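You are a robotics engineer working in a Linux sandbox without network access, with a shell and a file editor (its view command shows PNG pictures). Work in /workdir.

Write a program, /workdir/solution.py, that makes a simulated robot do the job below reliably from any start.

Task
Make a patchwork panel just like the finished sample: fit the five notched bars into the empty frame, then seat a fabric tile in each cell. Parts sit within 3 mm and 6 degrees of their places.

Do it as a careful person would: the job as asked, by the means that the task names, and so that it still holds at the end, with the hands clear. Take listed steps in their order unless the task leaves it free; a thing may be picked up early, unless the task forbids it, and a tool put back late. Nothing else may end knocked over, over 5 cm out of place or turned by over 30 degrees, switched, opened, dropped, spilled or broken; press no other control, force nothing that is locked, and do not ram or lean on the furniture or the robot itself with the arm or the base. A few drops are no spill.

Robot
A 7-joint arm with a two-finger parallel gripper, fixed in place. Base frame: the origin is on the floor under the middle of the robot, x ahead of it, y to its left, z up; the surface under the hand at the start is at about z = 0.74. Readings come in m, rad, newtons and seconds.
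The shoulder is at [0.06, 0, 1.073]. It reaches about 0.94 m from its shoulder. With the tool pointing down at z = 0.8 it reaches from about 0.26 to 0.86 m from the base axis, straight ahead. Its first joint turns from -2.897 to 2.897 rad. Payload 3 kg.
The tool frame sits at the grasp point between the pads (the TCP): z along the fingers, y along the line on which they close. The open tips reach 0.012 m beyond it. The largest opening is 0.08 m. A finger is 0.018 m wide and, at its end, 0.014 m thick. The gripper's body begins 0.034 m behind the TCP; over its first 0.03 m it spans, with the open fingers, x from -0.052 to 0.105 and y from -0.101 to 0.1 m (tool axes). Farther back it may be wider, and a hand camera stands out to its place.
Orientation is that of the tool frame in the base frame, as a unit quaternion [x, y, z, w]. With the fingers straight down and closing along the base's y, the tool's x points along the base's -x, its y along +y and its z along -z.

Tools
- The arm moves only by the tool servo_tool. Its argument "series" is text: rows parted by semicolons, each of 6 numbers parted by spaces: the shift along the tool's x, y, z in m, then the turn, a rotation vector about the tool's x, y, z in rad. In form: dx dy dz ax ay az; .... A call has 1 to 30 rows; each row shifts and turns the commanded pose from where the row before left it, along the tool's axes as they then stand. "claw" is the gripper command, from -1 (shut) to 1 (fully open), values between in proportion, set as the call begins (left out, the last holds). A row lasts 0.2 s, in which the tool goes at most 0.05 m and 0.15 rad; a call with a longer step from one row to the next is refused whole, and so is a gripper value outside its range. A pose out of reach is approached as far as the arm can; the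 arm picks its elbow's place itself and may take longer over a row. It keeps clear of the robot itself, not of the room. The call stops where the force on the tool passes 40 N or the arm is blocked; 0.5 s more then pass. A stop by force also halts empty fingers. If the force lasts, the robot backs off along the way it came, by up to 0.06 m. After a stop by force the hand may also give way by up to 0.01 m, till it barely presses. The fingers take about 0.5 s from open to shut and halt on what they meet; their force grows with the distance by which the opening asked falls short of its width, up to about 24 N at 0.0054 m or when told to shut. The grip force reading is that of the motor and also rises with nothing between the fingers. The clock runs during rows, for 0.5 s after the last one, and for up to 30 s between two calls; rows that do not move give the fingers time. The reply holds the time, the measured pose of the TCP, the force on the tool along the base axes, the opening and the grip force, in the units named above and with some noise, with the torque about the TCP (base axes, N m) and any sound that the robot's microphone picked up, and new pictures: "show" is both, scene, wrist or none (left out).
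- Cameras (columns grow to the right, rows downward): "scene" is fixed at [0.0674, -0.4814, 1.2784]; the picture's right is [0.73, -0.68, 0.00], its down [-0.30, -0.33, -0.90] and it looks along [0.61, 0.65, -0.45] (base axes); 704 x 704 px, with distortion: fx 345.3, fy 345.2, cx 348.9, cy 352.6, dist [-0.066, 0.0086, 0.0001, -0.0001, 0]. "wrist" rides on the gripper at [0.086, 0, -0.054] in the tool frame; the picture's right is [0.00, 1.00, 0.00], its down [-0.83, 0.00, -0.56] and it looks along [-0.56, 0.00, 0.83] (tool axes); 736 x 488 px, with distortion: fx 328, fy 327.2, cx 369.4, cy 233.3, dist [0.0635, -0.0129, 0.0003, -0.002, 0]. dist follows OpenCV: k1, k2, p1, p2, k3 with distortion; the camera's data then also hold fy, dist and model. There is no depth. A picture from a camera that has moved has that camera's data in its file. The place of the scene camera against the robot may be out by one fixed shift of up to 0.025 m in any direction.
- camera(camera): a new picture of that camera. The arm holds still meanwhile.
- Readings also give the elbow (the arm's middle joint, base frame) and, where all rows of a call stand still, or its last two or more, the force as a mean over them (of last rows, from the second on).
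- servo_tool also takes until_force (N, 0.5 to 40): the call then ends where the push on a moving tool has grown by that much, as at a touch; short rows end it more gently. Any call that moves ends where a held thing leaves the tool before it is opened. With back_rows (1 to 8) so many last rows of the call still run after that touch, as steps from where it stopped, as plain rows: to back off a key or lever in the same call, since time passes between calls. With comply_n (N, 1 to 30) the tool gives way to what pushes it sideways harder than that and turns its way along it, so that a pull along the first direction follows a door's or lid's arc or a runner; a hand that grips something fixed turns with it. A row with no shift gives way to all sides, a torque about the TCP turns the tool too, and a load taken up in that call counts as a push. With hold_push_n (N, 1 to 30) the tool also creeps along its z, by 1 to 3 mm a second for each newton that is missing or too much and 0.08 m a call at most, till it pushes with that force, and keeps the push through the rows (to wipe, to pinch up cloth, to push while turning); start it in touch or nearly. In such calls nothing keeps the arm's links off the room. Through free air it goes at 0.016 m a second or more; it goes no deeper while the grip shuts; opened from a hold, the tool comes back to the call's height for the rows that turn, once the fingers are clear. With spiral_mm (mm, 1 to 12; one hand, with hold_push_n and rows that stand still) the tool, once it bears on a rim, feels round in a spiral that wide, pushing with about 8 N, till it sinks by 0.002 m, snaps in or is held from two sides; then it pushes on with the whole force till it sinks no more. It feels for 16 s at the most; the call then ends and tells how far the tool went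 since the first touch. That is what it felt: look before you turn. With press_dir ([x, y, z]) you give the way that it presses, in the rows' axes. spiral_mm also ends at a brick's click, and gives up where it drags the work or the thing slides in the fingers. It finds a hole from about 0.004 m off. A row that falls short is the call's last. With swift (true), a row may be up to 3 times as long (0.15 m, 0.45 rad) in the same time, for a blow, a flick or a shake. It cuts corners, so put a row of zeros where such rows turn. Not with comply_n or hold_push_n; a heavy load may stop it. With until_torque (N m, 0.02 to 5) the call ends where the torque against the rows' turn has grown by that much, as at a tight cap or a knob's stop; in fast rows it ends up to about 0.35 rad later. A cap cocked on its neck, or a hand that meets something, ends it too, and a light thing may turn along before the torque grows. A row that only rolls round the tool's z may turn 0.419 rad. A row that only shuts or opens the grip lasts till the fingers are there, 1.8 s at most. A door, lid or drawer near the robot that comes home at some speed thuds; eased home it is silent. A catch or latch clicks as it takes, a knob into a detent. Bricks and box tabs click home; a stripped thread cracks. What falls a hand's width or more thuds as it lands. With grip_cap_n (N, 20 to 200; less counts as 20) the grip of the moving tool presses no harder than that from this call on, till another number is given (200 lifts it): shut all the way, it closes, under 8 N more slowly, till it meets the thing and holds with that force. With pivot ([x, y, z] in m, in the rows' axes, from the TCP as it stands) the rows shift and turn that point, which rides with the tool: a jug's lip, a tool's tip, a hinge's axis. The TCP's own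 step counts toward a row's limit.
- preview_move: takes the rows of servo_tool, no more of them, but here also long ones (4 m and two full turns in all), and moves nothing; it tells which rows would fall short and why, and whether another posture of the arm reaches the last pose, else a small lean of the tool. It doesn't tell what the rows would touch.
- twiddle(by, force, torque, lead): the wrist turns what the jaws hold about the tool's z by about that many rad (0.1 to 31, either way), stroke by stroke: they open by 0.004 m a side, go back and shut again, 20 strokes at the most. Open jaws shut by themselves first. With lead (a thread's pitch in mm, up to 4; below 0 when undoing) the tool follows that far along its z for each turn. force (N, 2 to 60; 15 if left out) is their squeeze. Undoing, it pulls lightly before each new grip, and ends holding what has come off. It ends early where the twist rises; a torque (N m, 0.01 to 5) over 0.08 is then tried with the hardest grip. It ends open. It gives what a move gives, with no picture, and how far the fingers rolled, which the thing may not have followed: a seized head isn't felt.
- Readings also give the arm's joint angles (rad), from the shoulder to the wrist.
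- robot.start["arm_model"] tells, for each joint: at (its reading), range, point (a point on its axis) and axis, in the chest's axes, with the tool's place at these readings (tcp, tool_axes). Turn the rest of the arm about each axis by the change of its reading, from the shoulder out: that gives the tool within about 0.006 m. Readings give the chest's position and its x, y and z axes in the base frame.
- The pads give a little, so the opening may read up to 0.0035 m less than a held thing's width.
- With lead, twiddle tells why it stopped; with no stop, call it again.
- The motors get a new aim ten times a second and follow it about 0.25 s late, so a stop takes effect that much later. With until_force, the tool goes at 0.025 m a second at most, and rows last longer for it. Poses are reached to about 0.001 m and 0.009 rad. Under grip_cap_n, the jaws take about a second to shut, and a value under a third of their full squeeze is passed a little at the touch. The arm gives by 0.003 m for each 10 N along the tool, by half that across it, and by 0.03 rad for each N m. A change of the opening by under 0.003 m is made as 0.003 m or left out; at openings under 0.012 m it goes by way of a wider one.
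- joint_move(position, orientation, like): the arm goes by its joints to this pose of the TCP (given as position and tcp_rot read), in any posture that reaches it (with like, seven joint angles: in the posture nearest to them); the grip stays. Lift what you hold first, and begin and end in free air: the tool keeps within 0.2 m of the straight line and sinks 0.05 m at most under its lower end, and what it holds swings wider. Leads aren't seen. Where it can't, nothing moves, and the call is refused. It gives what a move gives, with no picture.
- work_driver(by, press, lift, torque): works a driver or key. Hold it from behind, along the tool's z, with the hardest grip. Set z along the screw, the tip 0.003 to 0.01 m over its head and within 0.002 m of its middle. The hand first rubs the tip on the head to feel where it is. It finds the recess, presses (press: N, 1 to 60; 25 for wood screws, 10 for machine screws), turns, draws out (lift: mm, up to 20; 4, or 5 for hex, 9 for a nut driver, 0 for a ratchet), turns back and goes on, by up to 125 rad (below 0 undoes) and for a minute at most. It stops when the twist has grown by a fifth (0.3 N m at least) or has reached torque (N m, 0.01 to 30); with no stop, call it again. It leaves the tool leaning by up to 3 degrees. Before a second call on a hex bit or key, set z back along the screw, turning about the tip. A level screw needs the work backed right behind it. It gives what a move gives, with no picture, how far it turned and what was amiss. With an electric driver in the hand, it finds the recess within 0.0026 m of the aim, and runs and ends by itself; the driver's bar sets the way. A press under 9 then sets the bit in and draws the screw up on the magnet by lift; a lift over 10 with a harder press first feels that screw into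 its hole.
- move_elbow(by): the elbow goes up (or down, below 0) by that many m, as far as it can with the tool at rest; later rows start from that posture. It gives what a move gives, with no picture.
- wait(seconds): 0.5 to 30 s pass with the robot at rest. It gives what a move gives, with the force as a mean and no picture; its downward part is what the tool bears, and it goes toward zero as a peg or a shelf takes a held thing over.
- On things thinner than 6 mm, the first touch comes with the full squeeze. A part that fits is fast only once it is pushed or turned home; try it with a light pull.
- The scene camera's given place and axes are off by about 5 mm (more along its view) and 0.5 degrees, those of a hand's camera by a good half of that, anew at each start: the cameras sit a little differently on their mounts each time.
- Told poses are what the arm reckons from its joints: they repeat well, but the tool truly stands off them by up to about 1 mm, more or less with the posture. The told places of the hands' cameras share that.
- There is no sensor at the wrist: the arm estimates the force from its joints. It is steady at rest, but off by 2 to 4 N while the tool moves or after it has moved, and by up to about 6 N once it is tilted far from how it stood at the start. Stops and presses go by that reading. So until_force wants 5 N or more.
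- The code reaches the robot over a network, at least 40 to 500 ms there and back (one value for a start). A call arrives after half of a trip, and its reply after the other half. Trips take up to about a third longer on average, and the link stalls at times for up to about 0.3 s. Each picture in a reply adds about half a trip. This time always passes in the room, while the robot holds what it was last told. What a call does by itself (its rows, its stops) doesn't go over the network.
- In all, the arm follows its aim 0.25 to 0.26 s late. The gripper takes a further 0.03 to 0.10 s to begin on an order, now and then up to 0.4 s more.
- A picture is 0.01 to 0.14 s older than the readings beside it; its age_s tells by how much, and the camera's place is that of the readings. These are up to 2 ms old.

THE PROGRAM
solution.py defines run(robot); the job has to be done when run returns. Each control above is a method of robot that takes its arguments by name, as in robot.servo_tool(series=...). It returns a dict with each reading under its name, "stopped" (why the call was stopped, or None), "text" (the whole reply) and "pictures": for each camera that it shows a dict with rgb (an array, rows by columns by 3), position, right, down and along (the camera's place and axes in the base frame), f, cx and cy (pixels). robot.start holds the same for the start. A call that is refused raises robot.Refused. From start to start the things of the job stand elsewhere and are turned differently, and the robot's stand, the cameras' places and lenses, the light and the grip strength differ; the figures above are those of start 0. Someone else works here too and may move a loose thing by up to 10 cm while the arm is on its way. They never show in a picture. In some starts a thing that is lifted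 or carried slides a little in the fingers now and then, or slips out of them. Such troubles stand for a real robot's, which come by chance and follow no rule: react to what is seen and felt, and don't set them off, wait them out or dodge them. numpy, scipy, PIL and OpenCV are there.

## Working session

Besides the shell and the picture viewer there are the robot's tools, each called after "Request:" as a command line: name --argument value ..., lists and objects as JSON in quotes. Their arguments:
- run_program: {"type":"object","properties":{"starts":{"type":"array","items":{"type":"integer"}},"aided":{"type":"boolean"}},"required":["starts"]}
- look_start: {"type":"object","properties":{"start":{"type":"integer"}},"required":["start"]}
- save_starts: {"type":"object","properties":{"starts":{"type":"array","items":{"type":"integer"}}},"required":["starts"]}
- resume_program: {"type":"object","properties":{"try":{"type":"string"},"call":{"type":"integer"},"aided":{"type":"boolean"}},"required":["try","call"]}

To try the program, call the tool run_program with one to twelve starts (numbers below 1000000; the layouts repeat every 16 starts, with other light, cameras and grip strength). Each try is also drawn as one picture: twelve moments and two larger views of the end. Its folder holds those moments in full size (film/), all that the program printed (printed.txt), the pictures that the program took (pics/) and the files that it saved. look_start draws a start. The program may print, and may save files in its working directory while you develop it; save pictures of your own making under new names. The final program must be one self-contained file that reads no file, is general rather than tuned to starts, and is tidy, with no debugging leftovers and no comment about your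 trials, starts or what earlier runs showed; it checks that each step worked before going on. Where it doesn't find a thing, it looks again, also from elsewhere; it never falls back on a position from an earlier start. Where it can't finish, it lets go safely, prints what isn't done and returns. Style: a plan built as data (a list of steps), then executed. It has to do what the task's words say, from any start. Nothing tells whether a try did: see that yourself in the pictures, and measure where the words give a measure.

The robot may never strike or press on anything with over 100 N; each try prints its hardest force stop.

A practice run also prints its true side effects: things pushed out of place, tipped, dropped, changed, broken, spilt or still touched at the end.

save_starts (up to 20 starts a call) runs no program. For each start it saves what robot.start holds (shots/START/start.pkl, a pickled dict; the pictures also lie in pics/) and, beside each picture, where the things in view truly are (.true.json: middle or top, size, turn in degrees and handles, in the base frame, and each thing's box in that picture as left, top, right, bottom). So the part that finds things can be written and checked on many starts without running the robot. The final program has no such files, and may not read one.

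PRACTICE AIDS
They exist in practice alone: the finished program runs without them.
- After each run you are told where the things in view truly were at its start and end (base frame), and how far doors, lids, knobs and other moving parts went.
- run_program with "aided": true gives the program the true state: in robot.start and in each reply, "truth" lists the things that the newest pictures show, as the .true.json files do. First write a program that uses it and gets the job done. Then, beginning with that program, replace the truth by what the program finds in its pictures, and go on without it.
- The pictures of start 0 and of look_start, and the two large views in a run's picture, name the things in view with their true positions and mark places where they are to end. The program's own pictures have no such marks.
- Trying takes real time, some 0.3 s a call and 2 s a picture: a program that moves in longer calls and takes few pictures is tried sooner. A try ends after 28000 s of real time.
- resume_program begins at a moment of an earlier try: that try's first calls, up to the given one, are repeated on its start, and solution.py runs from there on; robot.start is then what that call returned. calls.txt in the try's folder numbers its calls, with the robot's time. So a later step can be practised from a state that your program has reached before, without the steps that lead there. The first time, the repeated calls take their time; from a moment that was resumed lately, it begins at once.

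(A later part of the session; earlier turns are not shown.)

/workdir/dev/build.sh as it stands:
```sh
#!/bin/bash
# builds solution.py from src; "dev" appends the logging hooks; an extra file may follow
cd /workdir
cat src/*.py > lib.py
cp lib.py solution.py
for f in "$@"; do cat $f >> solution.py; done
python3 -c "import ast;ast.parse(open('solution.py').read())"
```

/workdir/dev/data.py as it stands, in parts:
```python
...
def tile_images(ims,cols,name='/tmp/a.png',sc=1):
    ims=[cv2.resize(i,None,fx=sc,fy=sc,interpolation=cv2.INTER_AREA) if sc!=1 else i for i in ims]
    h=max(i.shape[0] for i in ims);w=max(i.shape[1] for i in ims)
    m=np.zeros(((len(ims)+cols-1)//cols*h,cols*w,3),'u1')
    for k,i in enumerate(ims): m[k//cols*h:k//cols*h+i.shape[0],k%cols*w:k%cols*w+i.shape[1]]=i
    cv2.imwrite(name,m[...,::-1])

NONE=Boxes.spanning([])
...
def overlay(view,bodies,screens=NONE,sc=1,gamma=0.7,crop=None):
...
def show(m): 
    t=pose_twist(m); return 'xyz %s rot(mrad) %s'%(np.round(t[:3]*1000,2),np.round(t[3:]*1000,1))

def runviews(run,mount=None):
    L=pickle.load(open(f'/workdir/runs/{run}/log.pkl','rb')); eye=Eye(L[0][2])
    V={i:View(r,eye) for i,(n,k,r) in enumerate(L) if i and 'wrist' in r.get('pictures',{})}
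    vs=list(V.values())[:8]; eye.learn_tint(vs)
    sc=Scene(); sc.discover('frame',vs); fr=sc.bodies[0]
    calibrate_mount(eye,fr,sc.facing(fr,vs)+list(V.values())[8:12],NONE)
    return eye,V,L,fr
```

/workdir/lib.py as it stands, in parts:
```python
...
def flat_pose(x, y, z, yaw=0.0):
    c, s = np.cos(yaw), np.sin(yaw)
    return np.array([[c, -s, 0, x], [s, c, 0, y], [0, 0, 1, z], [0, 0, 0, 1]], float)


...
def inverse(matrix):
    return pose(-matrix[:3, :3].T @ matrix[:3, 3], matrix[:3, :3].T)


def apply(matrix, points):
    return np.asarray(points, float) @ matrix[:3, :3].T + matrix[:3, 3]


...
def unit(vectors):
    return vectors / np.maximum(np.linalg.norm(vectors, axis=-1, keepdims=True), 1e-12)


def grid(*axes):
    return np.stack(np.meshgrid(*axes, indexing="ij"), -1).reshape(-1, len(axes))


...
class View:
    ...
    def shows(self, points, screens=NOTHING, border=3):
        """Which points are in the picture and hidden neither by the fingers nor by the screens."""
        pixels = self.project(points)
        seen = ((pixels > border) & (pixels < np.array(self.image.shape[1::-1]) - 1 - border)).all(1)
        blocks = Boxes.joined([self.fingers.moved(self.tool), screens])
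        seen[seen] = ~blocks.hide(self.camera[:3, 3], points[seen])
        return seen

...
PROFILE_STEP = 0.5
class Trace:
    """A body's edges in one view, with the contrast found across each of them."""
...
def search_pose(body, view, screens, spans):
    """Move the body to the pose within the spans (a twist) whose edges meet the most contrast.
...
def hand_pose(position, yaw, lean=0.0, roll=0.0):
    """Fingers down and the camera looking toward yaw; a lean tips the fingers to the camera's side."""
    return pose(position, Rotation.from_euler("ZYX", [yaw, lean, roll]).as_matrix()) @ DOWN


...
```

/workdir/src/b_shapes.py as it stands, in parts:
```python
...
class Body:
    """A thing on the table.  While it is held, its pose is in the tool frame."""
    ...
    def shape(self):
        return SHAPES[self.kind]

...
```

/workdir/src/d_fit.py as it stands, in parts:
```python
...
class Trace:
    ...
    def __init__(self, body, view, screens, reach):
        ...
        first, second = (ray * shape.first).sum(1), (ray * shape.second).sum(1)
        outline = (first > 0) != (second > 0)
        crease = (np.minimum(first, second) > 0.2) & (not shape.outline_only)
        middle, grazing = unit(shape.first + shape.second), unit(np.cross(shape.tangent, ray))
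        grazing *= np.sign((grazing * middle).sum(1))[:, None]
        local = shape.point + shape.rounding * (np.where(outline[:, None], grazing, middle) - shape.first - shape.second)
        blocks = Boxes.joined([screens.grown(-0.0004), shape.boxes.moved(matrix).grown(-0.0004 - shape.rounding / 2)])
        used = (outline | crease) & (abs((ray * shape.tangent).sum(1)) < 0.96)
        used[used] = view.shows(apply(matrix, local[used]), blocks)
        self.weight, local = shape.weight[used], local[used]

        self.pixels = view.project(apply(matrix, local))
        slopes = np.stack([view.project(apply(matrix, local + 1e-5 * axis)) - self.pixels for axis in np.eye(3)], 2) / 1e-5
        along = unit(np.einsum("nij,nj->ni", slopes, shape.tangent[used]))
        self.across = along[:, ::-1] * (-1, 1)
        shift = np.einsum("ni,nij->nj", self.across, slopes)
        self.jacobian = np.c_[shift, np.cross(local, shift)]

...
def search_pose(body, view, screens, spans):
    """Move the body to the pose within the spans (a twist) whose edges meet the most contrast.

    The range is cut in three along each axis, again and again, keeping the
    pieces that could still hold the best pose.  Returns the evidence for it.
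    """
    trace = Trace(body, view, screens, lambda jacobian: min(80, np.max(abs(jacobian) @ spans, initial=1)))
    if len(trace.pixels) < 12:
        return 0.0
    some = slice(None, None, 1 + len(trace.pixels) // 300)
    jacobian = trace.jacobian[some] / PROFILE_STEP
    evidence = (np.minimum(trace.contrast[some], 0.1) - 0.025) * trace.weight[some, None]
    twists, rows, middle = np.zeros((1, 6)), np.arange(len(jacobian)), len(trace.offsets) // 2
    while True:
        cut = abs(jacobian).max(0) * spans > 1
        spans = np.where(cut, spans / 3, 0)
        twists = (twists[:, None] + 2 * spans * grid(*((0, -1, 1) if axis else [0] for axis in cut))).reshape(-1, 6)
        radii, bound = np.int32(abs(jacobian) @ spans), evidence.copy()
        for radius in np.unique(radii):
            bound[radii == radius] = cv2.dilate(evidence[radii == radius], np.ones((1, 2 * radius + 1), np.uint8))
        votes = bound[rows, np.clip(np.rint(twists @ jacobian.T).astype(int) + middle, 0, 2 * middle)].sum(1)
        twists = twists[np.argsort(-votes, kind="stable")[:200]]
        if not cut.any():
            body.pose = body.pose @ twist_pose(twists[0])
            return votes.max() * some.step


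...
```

```bash
cd /workdir && cat > /tmp/v.py <<'E'
import sys,time; sys.path.insert(0,'dev')
from data import *
eye,V,L,fr=runviews('011_start0')
g=hand_pose((-0.01,0,0.015),0); ims=[]
print(show(inverse(eye.told_mount)@eye.mount))
for i in (126,128):
  for dx in (-.003,.003):
    b=Body('short',inverse(g)@flat_pose(dx,0,0)); b.held=True
    t=Trace(b,V[i],NONE,lambda j:60)
    m=t.weight>.9
    print(np.round(t.pixels[m][:12].ravel(),0), np.round(t.jacobian[m][:12,0]/1000,1))
    print(np.round(t.contrast[m][2][::2],2))
    e=search_pose(b,V[i],NONE,np.array([0.005,0.0005,.003,0,.04,0]))
    print(e,show(g@b.pose))
    ims.append(overlay(V[i],[b],sc=3)[:600,800:1450])
tile_images(ims,2)
E
python3 /tmp/v.py
```

```text
xyz [-0.09  2.28  1.31] rot(mrad) [-3.3 -2.6 -2.4]
[358.  13. 364.  13. 371.  13. 378.  13. 384.  13. 385. 306. 385. 304. 385. 301. 385. 298. 356. 306. 356. 304. 356. 301.] [ 7.4  7.4  7.4  7.4  7.4 -0.2 -0.2 -0.2 -0.2  0.2  0.2  0.2]
[0.   0.   0.   0.   0.   0.   0.   0.   0.   0.   0.   0.   0.   0.   0.   0.   0.   0.   0.   0.   0.   0.   0.   0.   0.   0.   0.   0.   0.   0.   0.   0.   0.
 0.   0.   0.   0.   0.   0.   0.   0.   0.   0.   0.   0.   0.   0.   0.   0.   0.01 0.   0.01 0.   0.01 0.01 0.   0.   0.01 0.01 0.   0.01 0.   0.   0.01 0.01 0.
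 0.   0.   0.   0.   0.   0.01 0.01 0.02 0.06 0.1  0.09 0.05 0.03 0.14 0.03 0.3  0.44 0.21 0.03 0.03 0.03 0.03 0.01 0.06 0.12 0.08 0.02 0.02 0.01 0.01 0.03 0.04 0.03
 0.   0.01 0.01 0.01 0.   0.   0.   0.   0.   0.   0.   0.   0.   0.01 0.01 0.   0.01 0.01 0.   0.   0.   0.01 0.01 0.  ]
1.4165402838526266 xyz [-7.94  0.22  0.  ] rot(mrad) [  0.  -26.7   0. ]
[358.  55. 365.  55. 371.  55. 377.  55. 383.  55. 384. 321. 384. 319. 384. 316. 384. 313. 356. 321. 356. 318. 356. 316.] [ 6.5  6.5  6.5  6.5  6.5 -0.2 -0.2 -0.2 -0.2  0.2  0.2  0.2]
[0.   0.   0.   0.   0.   0.   0.   0.01 0.01 0.01 0.01 0.   0.01 0.01 0.   0.01 0.01 0.01 0.   0.01 0.   0.01 0.01 0.   0.   0.   0.   0.01 0.   0.01 0.01 0.01 0.03
 0.07 0.09 0.06 0.03 0.04 0.12 0.09 0.36 0.34 0.08 0.02 0.03 0.02 0.02 0.02 0.08 0.1  0.03 0.03 0.01 0.01 0.01 0.03 0.03 0.01 0.01 0.   0.01 0.01 0.   0.   0.   0.
 0.   0.   0.   0.   0.   0.01 0.01 0.   0.01 0.   0.   0.   0.   0.01 0.   0.   0.   0.   0.   0.   0.   0.   0.   0.   0.   0.   0.   0.   0.   0.   0.   0.01 0.
 0.   0.   0.01 0.01 0.   0.   0.   0.   0.01 0.   0.   0.   0.   0.   0.   0.01 0.01 0.   0.   0.   0.   0.   0.01 0.  ]
1.8172648536684708 xyz [-0.33  0.33  0.  ] rot(mrad) [0. 0. 0.]
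[358.  13. 364.  13. 371.  13. 378.  13. 384.  13. 385. 306. 385. 304. 385. 301. 385. 298. 356. 306. 356. 304. 356. 301.] [ 7.4  7.4  7.4  7.4  7.4 -0.2 -0.2 -0.2 -0.2  0.2  0.2  0.2]
[0.   0.   0.   0.   0.   0.   0.   0.   0.   0.   0.   0.   0.   0.   0.   0.   0.   0.   0.   0.   0.   0.   0.   0.   0.   0.   0.   0.   0.   0.   0.   0.   0.
 0.   0.   0.   0.   0.   0.   0.   0.   0.   0.   0.   0.   0.   0.   0.   0.   0.   0.01 0.   0.01 0.01 0.   0.   0.   0.   0.01 0.01 0.   0.01 0.01 0.   0.01 0.02
 0.01 0.01 0.02 0.07 0.1  0.09 0.06 0.03 0.07 0.1  0.04 0.01 0.   0.01 0.06 0.31 0.45 0.23 0.03 0.03 0.03 0.03 0.02 0.06 0.12 0.08 0.03 0.03 0.01 0.01 0.02 0.04 0.03
 0.01 0.01 0.   0.   0.   0.01 0.   0.01 0.   0.01 0.01 0.   0.   0.   0.   0.01 0.   0.01 0.01 0.   0.   0.   0.01 0.01]
1.4991523611298772 xyz [-1.77  0.    2.  ] rot(mrad) [  0.  -26.7   0. ]
[358.  55. 365.  55. 371.  55. 377.  55. 383.  55. 384. 321. 384. 319. 384. 316. 384. 313. 356. 321. 356. 318. 356. 316.] [ 6.5  6.5  6.5  6.5  6.5 -0.2 -0.2 -0.2 -0.2  0.2  0.2  0.2]
[0.   0.   0.   0.   0.   0.   0.   0.   0.01 0.   0.   0.01 0.01 0.   0.   0.   0.   0.01 0.   0.   0.01 0.01 0.   0.01 0.01 0.   0.01 0.03 0.08 0.09 0.07 0.04 0.03
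 0.08 0.08 0.01 0.   0.01 0.01 0.13 0.35 0.35 0.09 0.02 0.03 0.03 0.02 0.02 0.08 0.11 0.03 0.04 0.01 0.   0.01 0.03 0.03 0.02 0.01 0.   0.   0.   0.   0.   0.01 0.01
 0.   0.01 0.01 0.   0.   0.   0.01 0.01 0.   0.01 0.   0.   0.   0.   0.01 0.   0.01 0.01 0.   0.   0.   0.   0.   0.   0.   0.   0.   0.   0.01 0.01 0.   0.   0.
 0.   0.01 0.   0.01 0.   0.   0.   0.01 0.   0.01 0.   0.   0.   0.   0.   0.   0.   0.   0.   0.   0.   0.   0.01 0.  ]
1.9319245033866133 xyz [-1.94  0.33  0.  ] rot(mrad) [0. 0. 0.]
```

View /tmp/a.png

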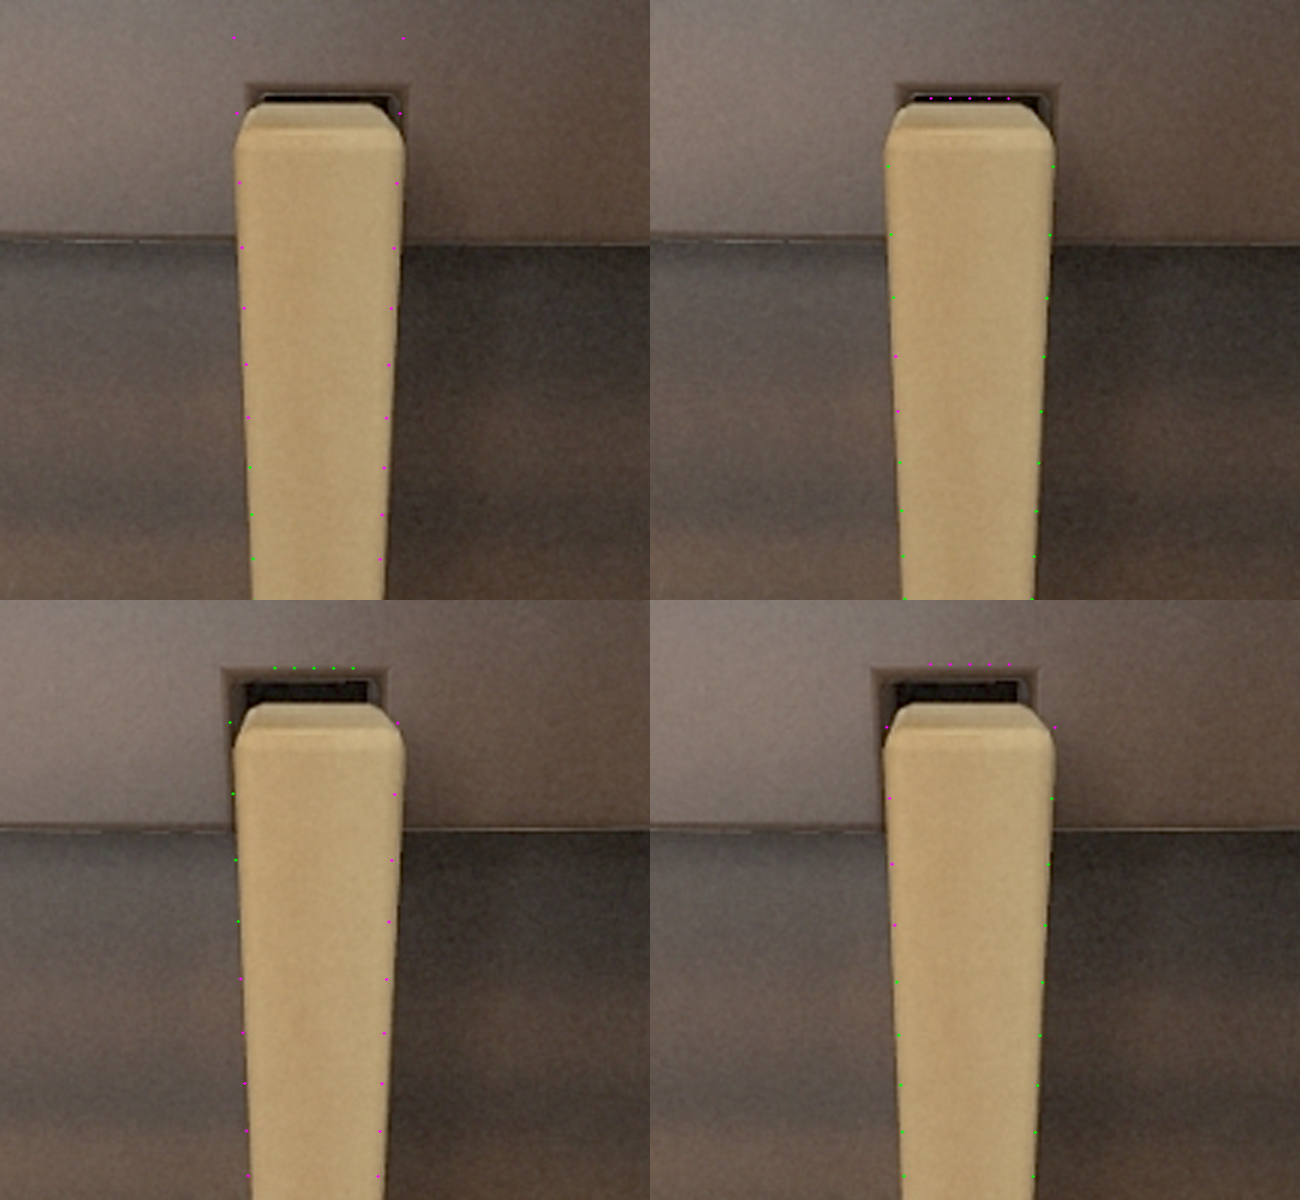

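```bash
cd /workdir && cat > /tmp/v.py <<'E'
import sys,time; sys.path.insert(0,'dev')
from data import *
eye,V,L,fr=runviews('011_start0')
g=hand_pose((-0.01,0,0.015),0); ims=[]
i=126;dx=-.003
b=Body('short',inverse(g)@flat_pose(dx,0,0)); b.held=True
spans=np.array([0.005,0.0005,.003,0,.04,0])
trace=Trace(b,V[i],NONE,lambda jacobian: min(80, np.max(abs(jacobian) @ spans, initial=1)))
jacobian = trace.jacobian / PROFILE_STEP
evidence = (np.minimum(trace.contrast, 0.1) - 0.025) * trace.weight[:, None]
twists, rows, middle = np.zeros((1, 6)), np.arange(len(jacobian)), len(trace.offsets) // 2
print(middle,len(rows))
while True:
        cut = abs(jacobian).max(0) * spans > 1
        spans = np.where(cut, spans / 3, 0)
        twists = (twists[:, None] + 2 * spans * grid(*((0, -1, 1) if axis else [0] for axis in cut))).reshape(-1, 6)
        radii, bound = np.int32(abs(jacobian) @ spans), evidence.copy()
        for radius in np.unique(radii):
            bound[radii == radius] = cv2.dilate(evidence[radii == radius], np.ones((1, 2 * radius + 1), np.uint8))
        parts = bound[rows, np.clip(np.rint(twists @ jacobian.T).astype(int) + middle, 0, 2 * middle)]
        votes=parts.sum(1)
        o=np.argsort(-votes, kind="stable")[:200]
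        twists = twists[o]
        print(cut,votes[o[[0,-1]]],twists[0]*1000,np.unique(np.round(twists[:,0]*1000,1)))
        if not cut.any(): break
print(np.c_[trace.pixels,trace.weight,parts[o[0]],jacobian/1000][trace.weight>.9].round(2))
E
python3 /tmp/v.py
```

```text
79 93
[ True  True  True False  True False] [1.6514 0.7563] [  3.3333   0.       0.       0.     -26.6667   0.    ] [-3.3  0.   3.3]
[ True  True  True False  True False] [1.3885 1.3486] [3.3333 0.4444 0.     0.     0.     0.    ] [-4.4  2.2  3.3  4.4]
[ True False False False False False] [1.4127 1.3237] [ -4.8148   0.2222   0.6667   0.     -35.5556   0.    ] [-4.8 -4.4  1.9  2.6  3.   3.7  4.1]
[ True False False False False False] [1.4165 1.3472] [ -4.9383   0.2222   0.       0.     -26.6667   0.    ] [-4.9 -4.8 -4.7 -4.6 -4.4 -4.3  2.5  2.7  2.8  3.   3.8  4. ]
[False False False False False False] [1.4165 1.3472] [ -4.9383   0.2222   0.       0.     -26.6667   0.    ] [-4.9 -4.8 -4.7 -4.6 -4.4 -4.3  2.5  2.7  2.8  3.   3.8  4. ]
[[357.54  13.15   1.    -0.03  14.8    0.     0.28  -0.     0.03   0.03]
 [364.2   13.18   1.    -0.02  14.8    0.     0.28  -0.     0.03   0.02]
 [370.86  13.2    1.    -0.03  14.8    0.     0.28   0.     0.03  -0.  ]
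 [377.52  13.22   1.    -0.03  14.8   -0.     0.28   0.     0.03  -0.02]
 [384.18  13.23   1.    -0.03  14.8    0.     0.28   0.     0.03  -0.03]
 [384.92 306.29   1.     0.08  -0.44   7.33   0.    -0.04  -0.    -0.17]
 [384.8  303.61   1.     0.08  -0.43   7.27   0.    -0.03  -0.    -0.17]
 [384.67 300.99   1.     0.05  -0.43   7.2    0.    -0.03  -0.    -0.17]
 [384.55 298.41   1.     0.03  -0.42   7.14  -0.    -0.02  -0.    -0.17]
 [355.56 306.21   1.     0.08   0.44   7.34   0.    -0.04   0.    -0.17]
 [355.7  303.53   1.     0.08   0.43   7.27   0.    -0.03   0.    -0.17]
 [355.84 300.9    1.     0.08   0.43   7.2   -0.    -0.03   0.    -0.17]
 [355.98 298.32   1.     0.08   0.43   7.14   0.    -0.02   0.    -0.17]]
```

```bash
cd /workdir && python3 - <<'E'
p='src/d_fit.py'; s=open(p).read()
s=s.replace("""        used[used] = view.shows(apply(matrix, local[used]), blocks)
""","""        front, back = np.where(first[:, None] > 0, (shape.first, shape.second), (shape.second, shape.first))
        on_face = shape.point + 0.0015 * unit(front * (front * back).sum(1, keepdims=True) - back)
        for points in (local, on_face):
            used[used] = view.shows(apply(matrix, points[used]), blocks)
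""")
s=s.replace("""    evidence = (np.minimum(trace.contrast[some], 0.1) - 0.025) * trace.weight[some, None]
""","""    evidence = (trace.contrast / (trace.contrast + 0.12) - 0.17)[some] * trace.weight[some, None]
""")
open(p,'w').write(s)
E
dev/build.sh && python3 dev/t6.py | cut -c1-200 | awk 'NR<=18 || NR%2==0'
```

```text
[60, 69, 89, 95, 115, 122, 142, 149]
60 long 0.83 0.97   0.2  -0.5 | 0.97   0.2  -0.5 | 0.97   0.2  -0.5
60 short 0.66 0.98  -0.2  -0.7 | 0.97  -0.2  -0.7 | 0.88   4.0  -0.7
60 short 0.86 0.97  -0.3  -1.0 | 0.97  -0.3  -1.0 | 0.97  -0.3  -1.0
60 short 0.81 0.95  -0.3  -1.1 | 0.95  -0.3  -1.1 | 0.94  -0.3  -1.1
89 long 0.77 0.15   2.1   2.3 | 0.16   2.3   1.6 | 0.16   5.2  -0.6
89 short 0.95 0.92  -0.1  -0.2 | 0.92  -0.1  -0.2 | 0.92  -0.1  -0.2
89 short 0.72 0.99  -0.3  -0.4 | 0.99  -0.3  -0.3 | 0.90   8.9  -0.4
89 short 1.0 1.00  -0.6  -0.6 | 1.00  -0.6  -0.6 | 1.00  -0.6  -0.6
115 long 0.7 0.11   1.2   3.9 | 0.15   2.7   1.0 | 0.13   8.2   1.6
115 short 0.71 0.90   0.0  -0.5 | 0.91   0.0  -0.5 | 0.44  -0.4   3.7
115 short 1.0 1.00   0.1  -0.6 | 1.00   0.1  -0.6 | 1.00   0.1  -0.6
115 short 0.71 0.16  -9.9   7.7 | 0.12  -4.7   5.1 | 0.13  -2.2   5.0
142 long 0.5 0.19  -4.1  -4.0 | 0.12   2.1   4.4 | 0.21   4.0  -3.4
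142 short 1.0 1.00  -0.3  -0.7 | 1.00  -0.2  -0.7 | 1.00  -0.3  -0.7
142 short 0.67 0.20  -9.4   4.6 | 0.17  -2.9   4.7 | 0.19   2.4   4.6
142 short 0.89 0.17  -9.3   5.0 | 0.30  -6.2   0.2 | 0.27  -1.7   0.2
1.3355262279510498
42 0.94 31.6 [ 0.1  0.2 -1.2 -0.   2.7  0.4] | 0.94 29.3 [ 0.1  0.2 -1.2 -0.   2.7  0.5]
46 0.93 37.6 [ 0.   0.2 -1.2 -0.   2.8 -0. ] | 0.93 34.9 [ 0.   0.2 -1.2 -0.   2.9 -0. ]
50 0.96 38.5 [ 0.1  0.2 -1.2 -0.1  0.7  0.3] | 0.96 35.4 [ 0.1  0.2 -1.3 -0.1  0.6  0.3]
54 0.95 37.4 [ 0.1  0.2 -1.3 -0.1  2.8  0.2] | 0.95 35.5 [ 0.1  0.2 -1.3 -0.   2.6  0.2]
71 0.98 27.4 [ 0.8  0.2  0.4  0.  -3.7  0.3] | 0.98 28.3 [ 0.9  0.2  0.4  0.  -4.1  0.3]
75 0.96 34.6 [ 0.8  0.2  0.4 -0.  -3.6  0.3] | 0.96 34.3 [ 0.9  0.2  0.3 -0.  -3.9  0.3]
79 0.97 35.2 [ 0.9  0.2  0.4 -0.  -2.7  0.3] | 0.96 34.8 [ 0.9  0.2  0.3 -0.  -3.1  0.3]
83 0.98 34.3 [ 1.   0.2  0.3 -0.  -5.3 -0.3] | 0.98 33.7 [ 1.1  0.2  0.2 -0.  -5.6 -0.3]
97 0.93 7.1 [-0.2  0.2  1.1  0.   6.1  0.4] | 0.91 6.7 [-0.2  0.2  0.9  0.   8.8  0.5]
101 1.00 10.2 [-0.2  0.2  1.9 -0.  -4.8  0.5] | 1.00 9.7 [-0.2  0.2  1.6 -0.  -1.8  0.5]
105 1.00 10.2 [-0.2  0.2  1.6 -0.  -1.1  0.5] | 1.00 9.6 [-0.2  0.2  1.6 -0.  -1.3  0.5]
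109 1.00 9.8 [1.  0.2 1.4 0.  7.  1.6] | 1.00 9.3 [1.1 0.2 1.3 0.  9.4 1.6]
124 0.94 8.3 [-0.1  0.3  1.1 -0.  -1.1  0.7] | 0.92 8.0 [-0.1  0.3  1.3 -0.  -3.5  0.7]
128 1.00 10.0 [-0.1  0.3  1.2  0.  -1.7  0.5] | 1.00 9.6 [-0.1  0.3  1.   0.   0.8  0.5]
132 1.00 9.9 [-0.1  0.3  1.1 -0.  -2.5  1.5] | 1.00 9.5 [-0.1  0.3  1.1 -0.  -3.6  1.5]
136 1.00 10.0 [ 1.1  0.3  0.8  0.  -0.3 -0.3] | 1.00 9.6 [ 1.1  0.3  0.8 -0.  -1.3 -0.3]
151 0.98 12.2 [ -0.    0.3   2.5  -0.1 -27.1   2. ] | 0.94 16.1 [ -0.    0.3   1.4  -0.1 -17.    1.6]
155 1.00 13.4 [ -0.    0.3   1.8  -0.2 -18.8   0.9] | 1.00 19.3 [ -0.    0.3   1.3  -0.2 -14.3   1. ]
159 1.00 13.2 [  0.1   0.3   2.1  -0.2 -32.2   1.4] | 1.00 18.2 [  0.    0.3   1.5  -0.2 -25.4   1.4]
163 1.00 12.2 [  0.3   0.3   1.6  -0.1 -66.6   0.6] | 0.79 14.9 [  4.3   0.2   2.1  -0.1 -43.3   0.2]
```

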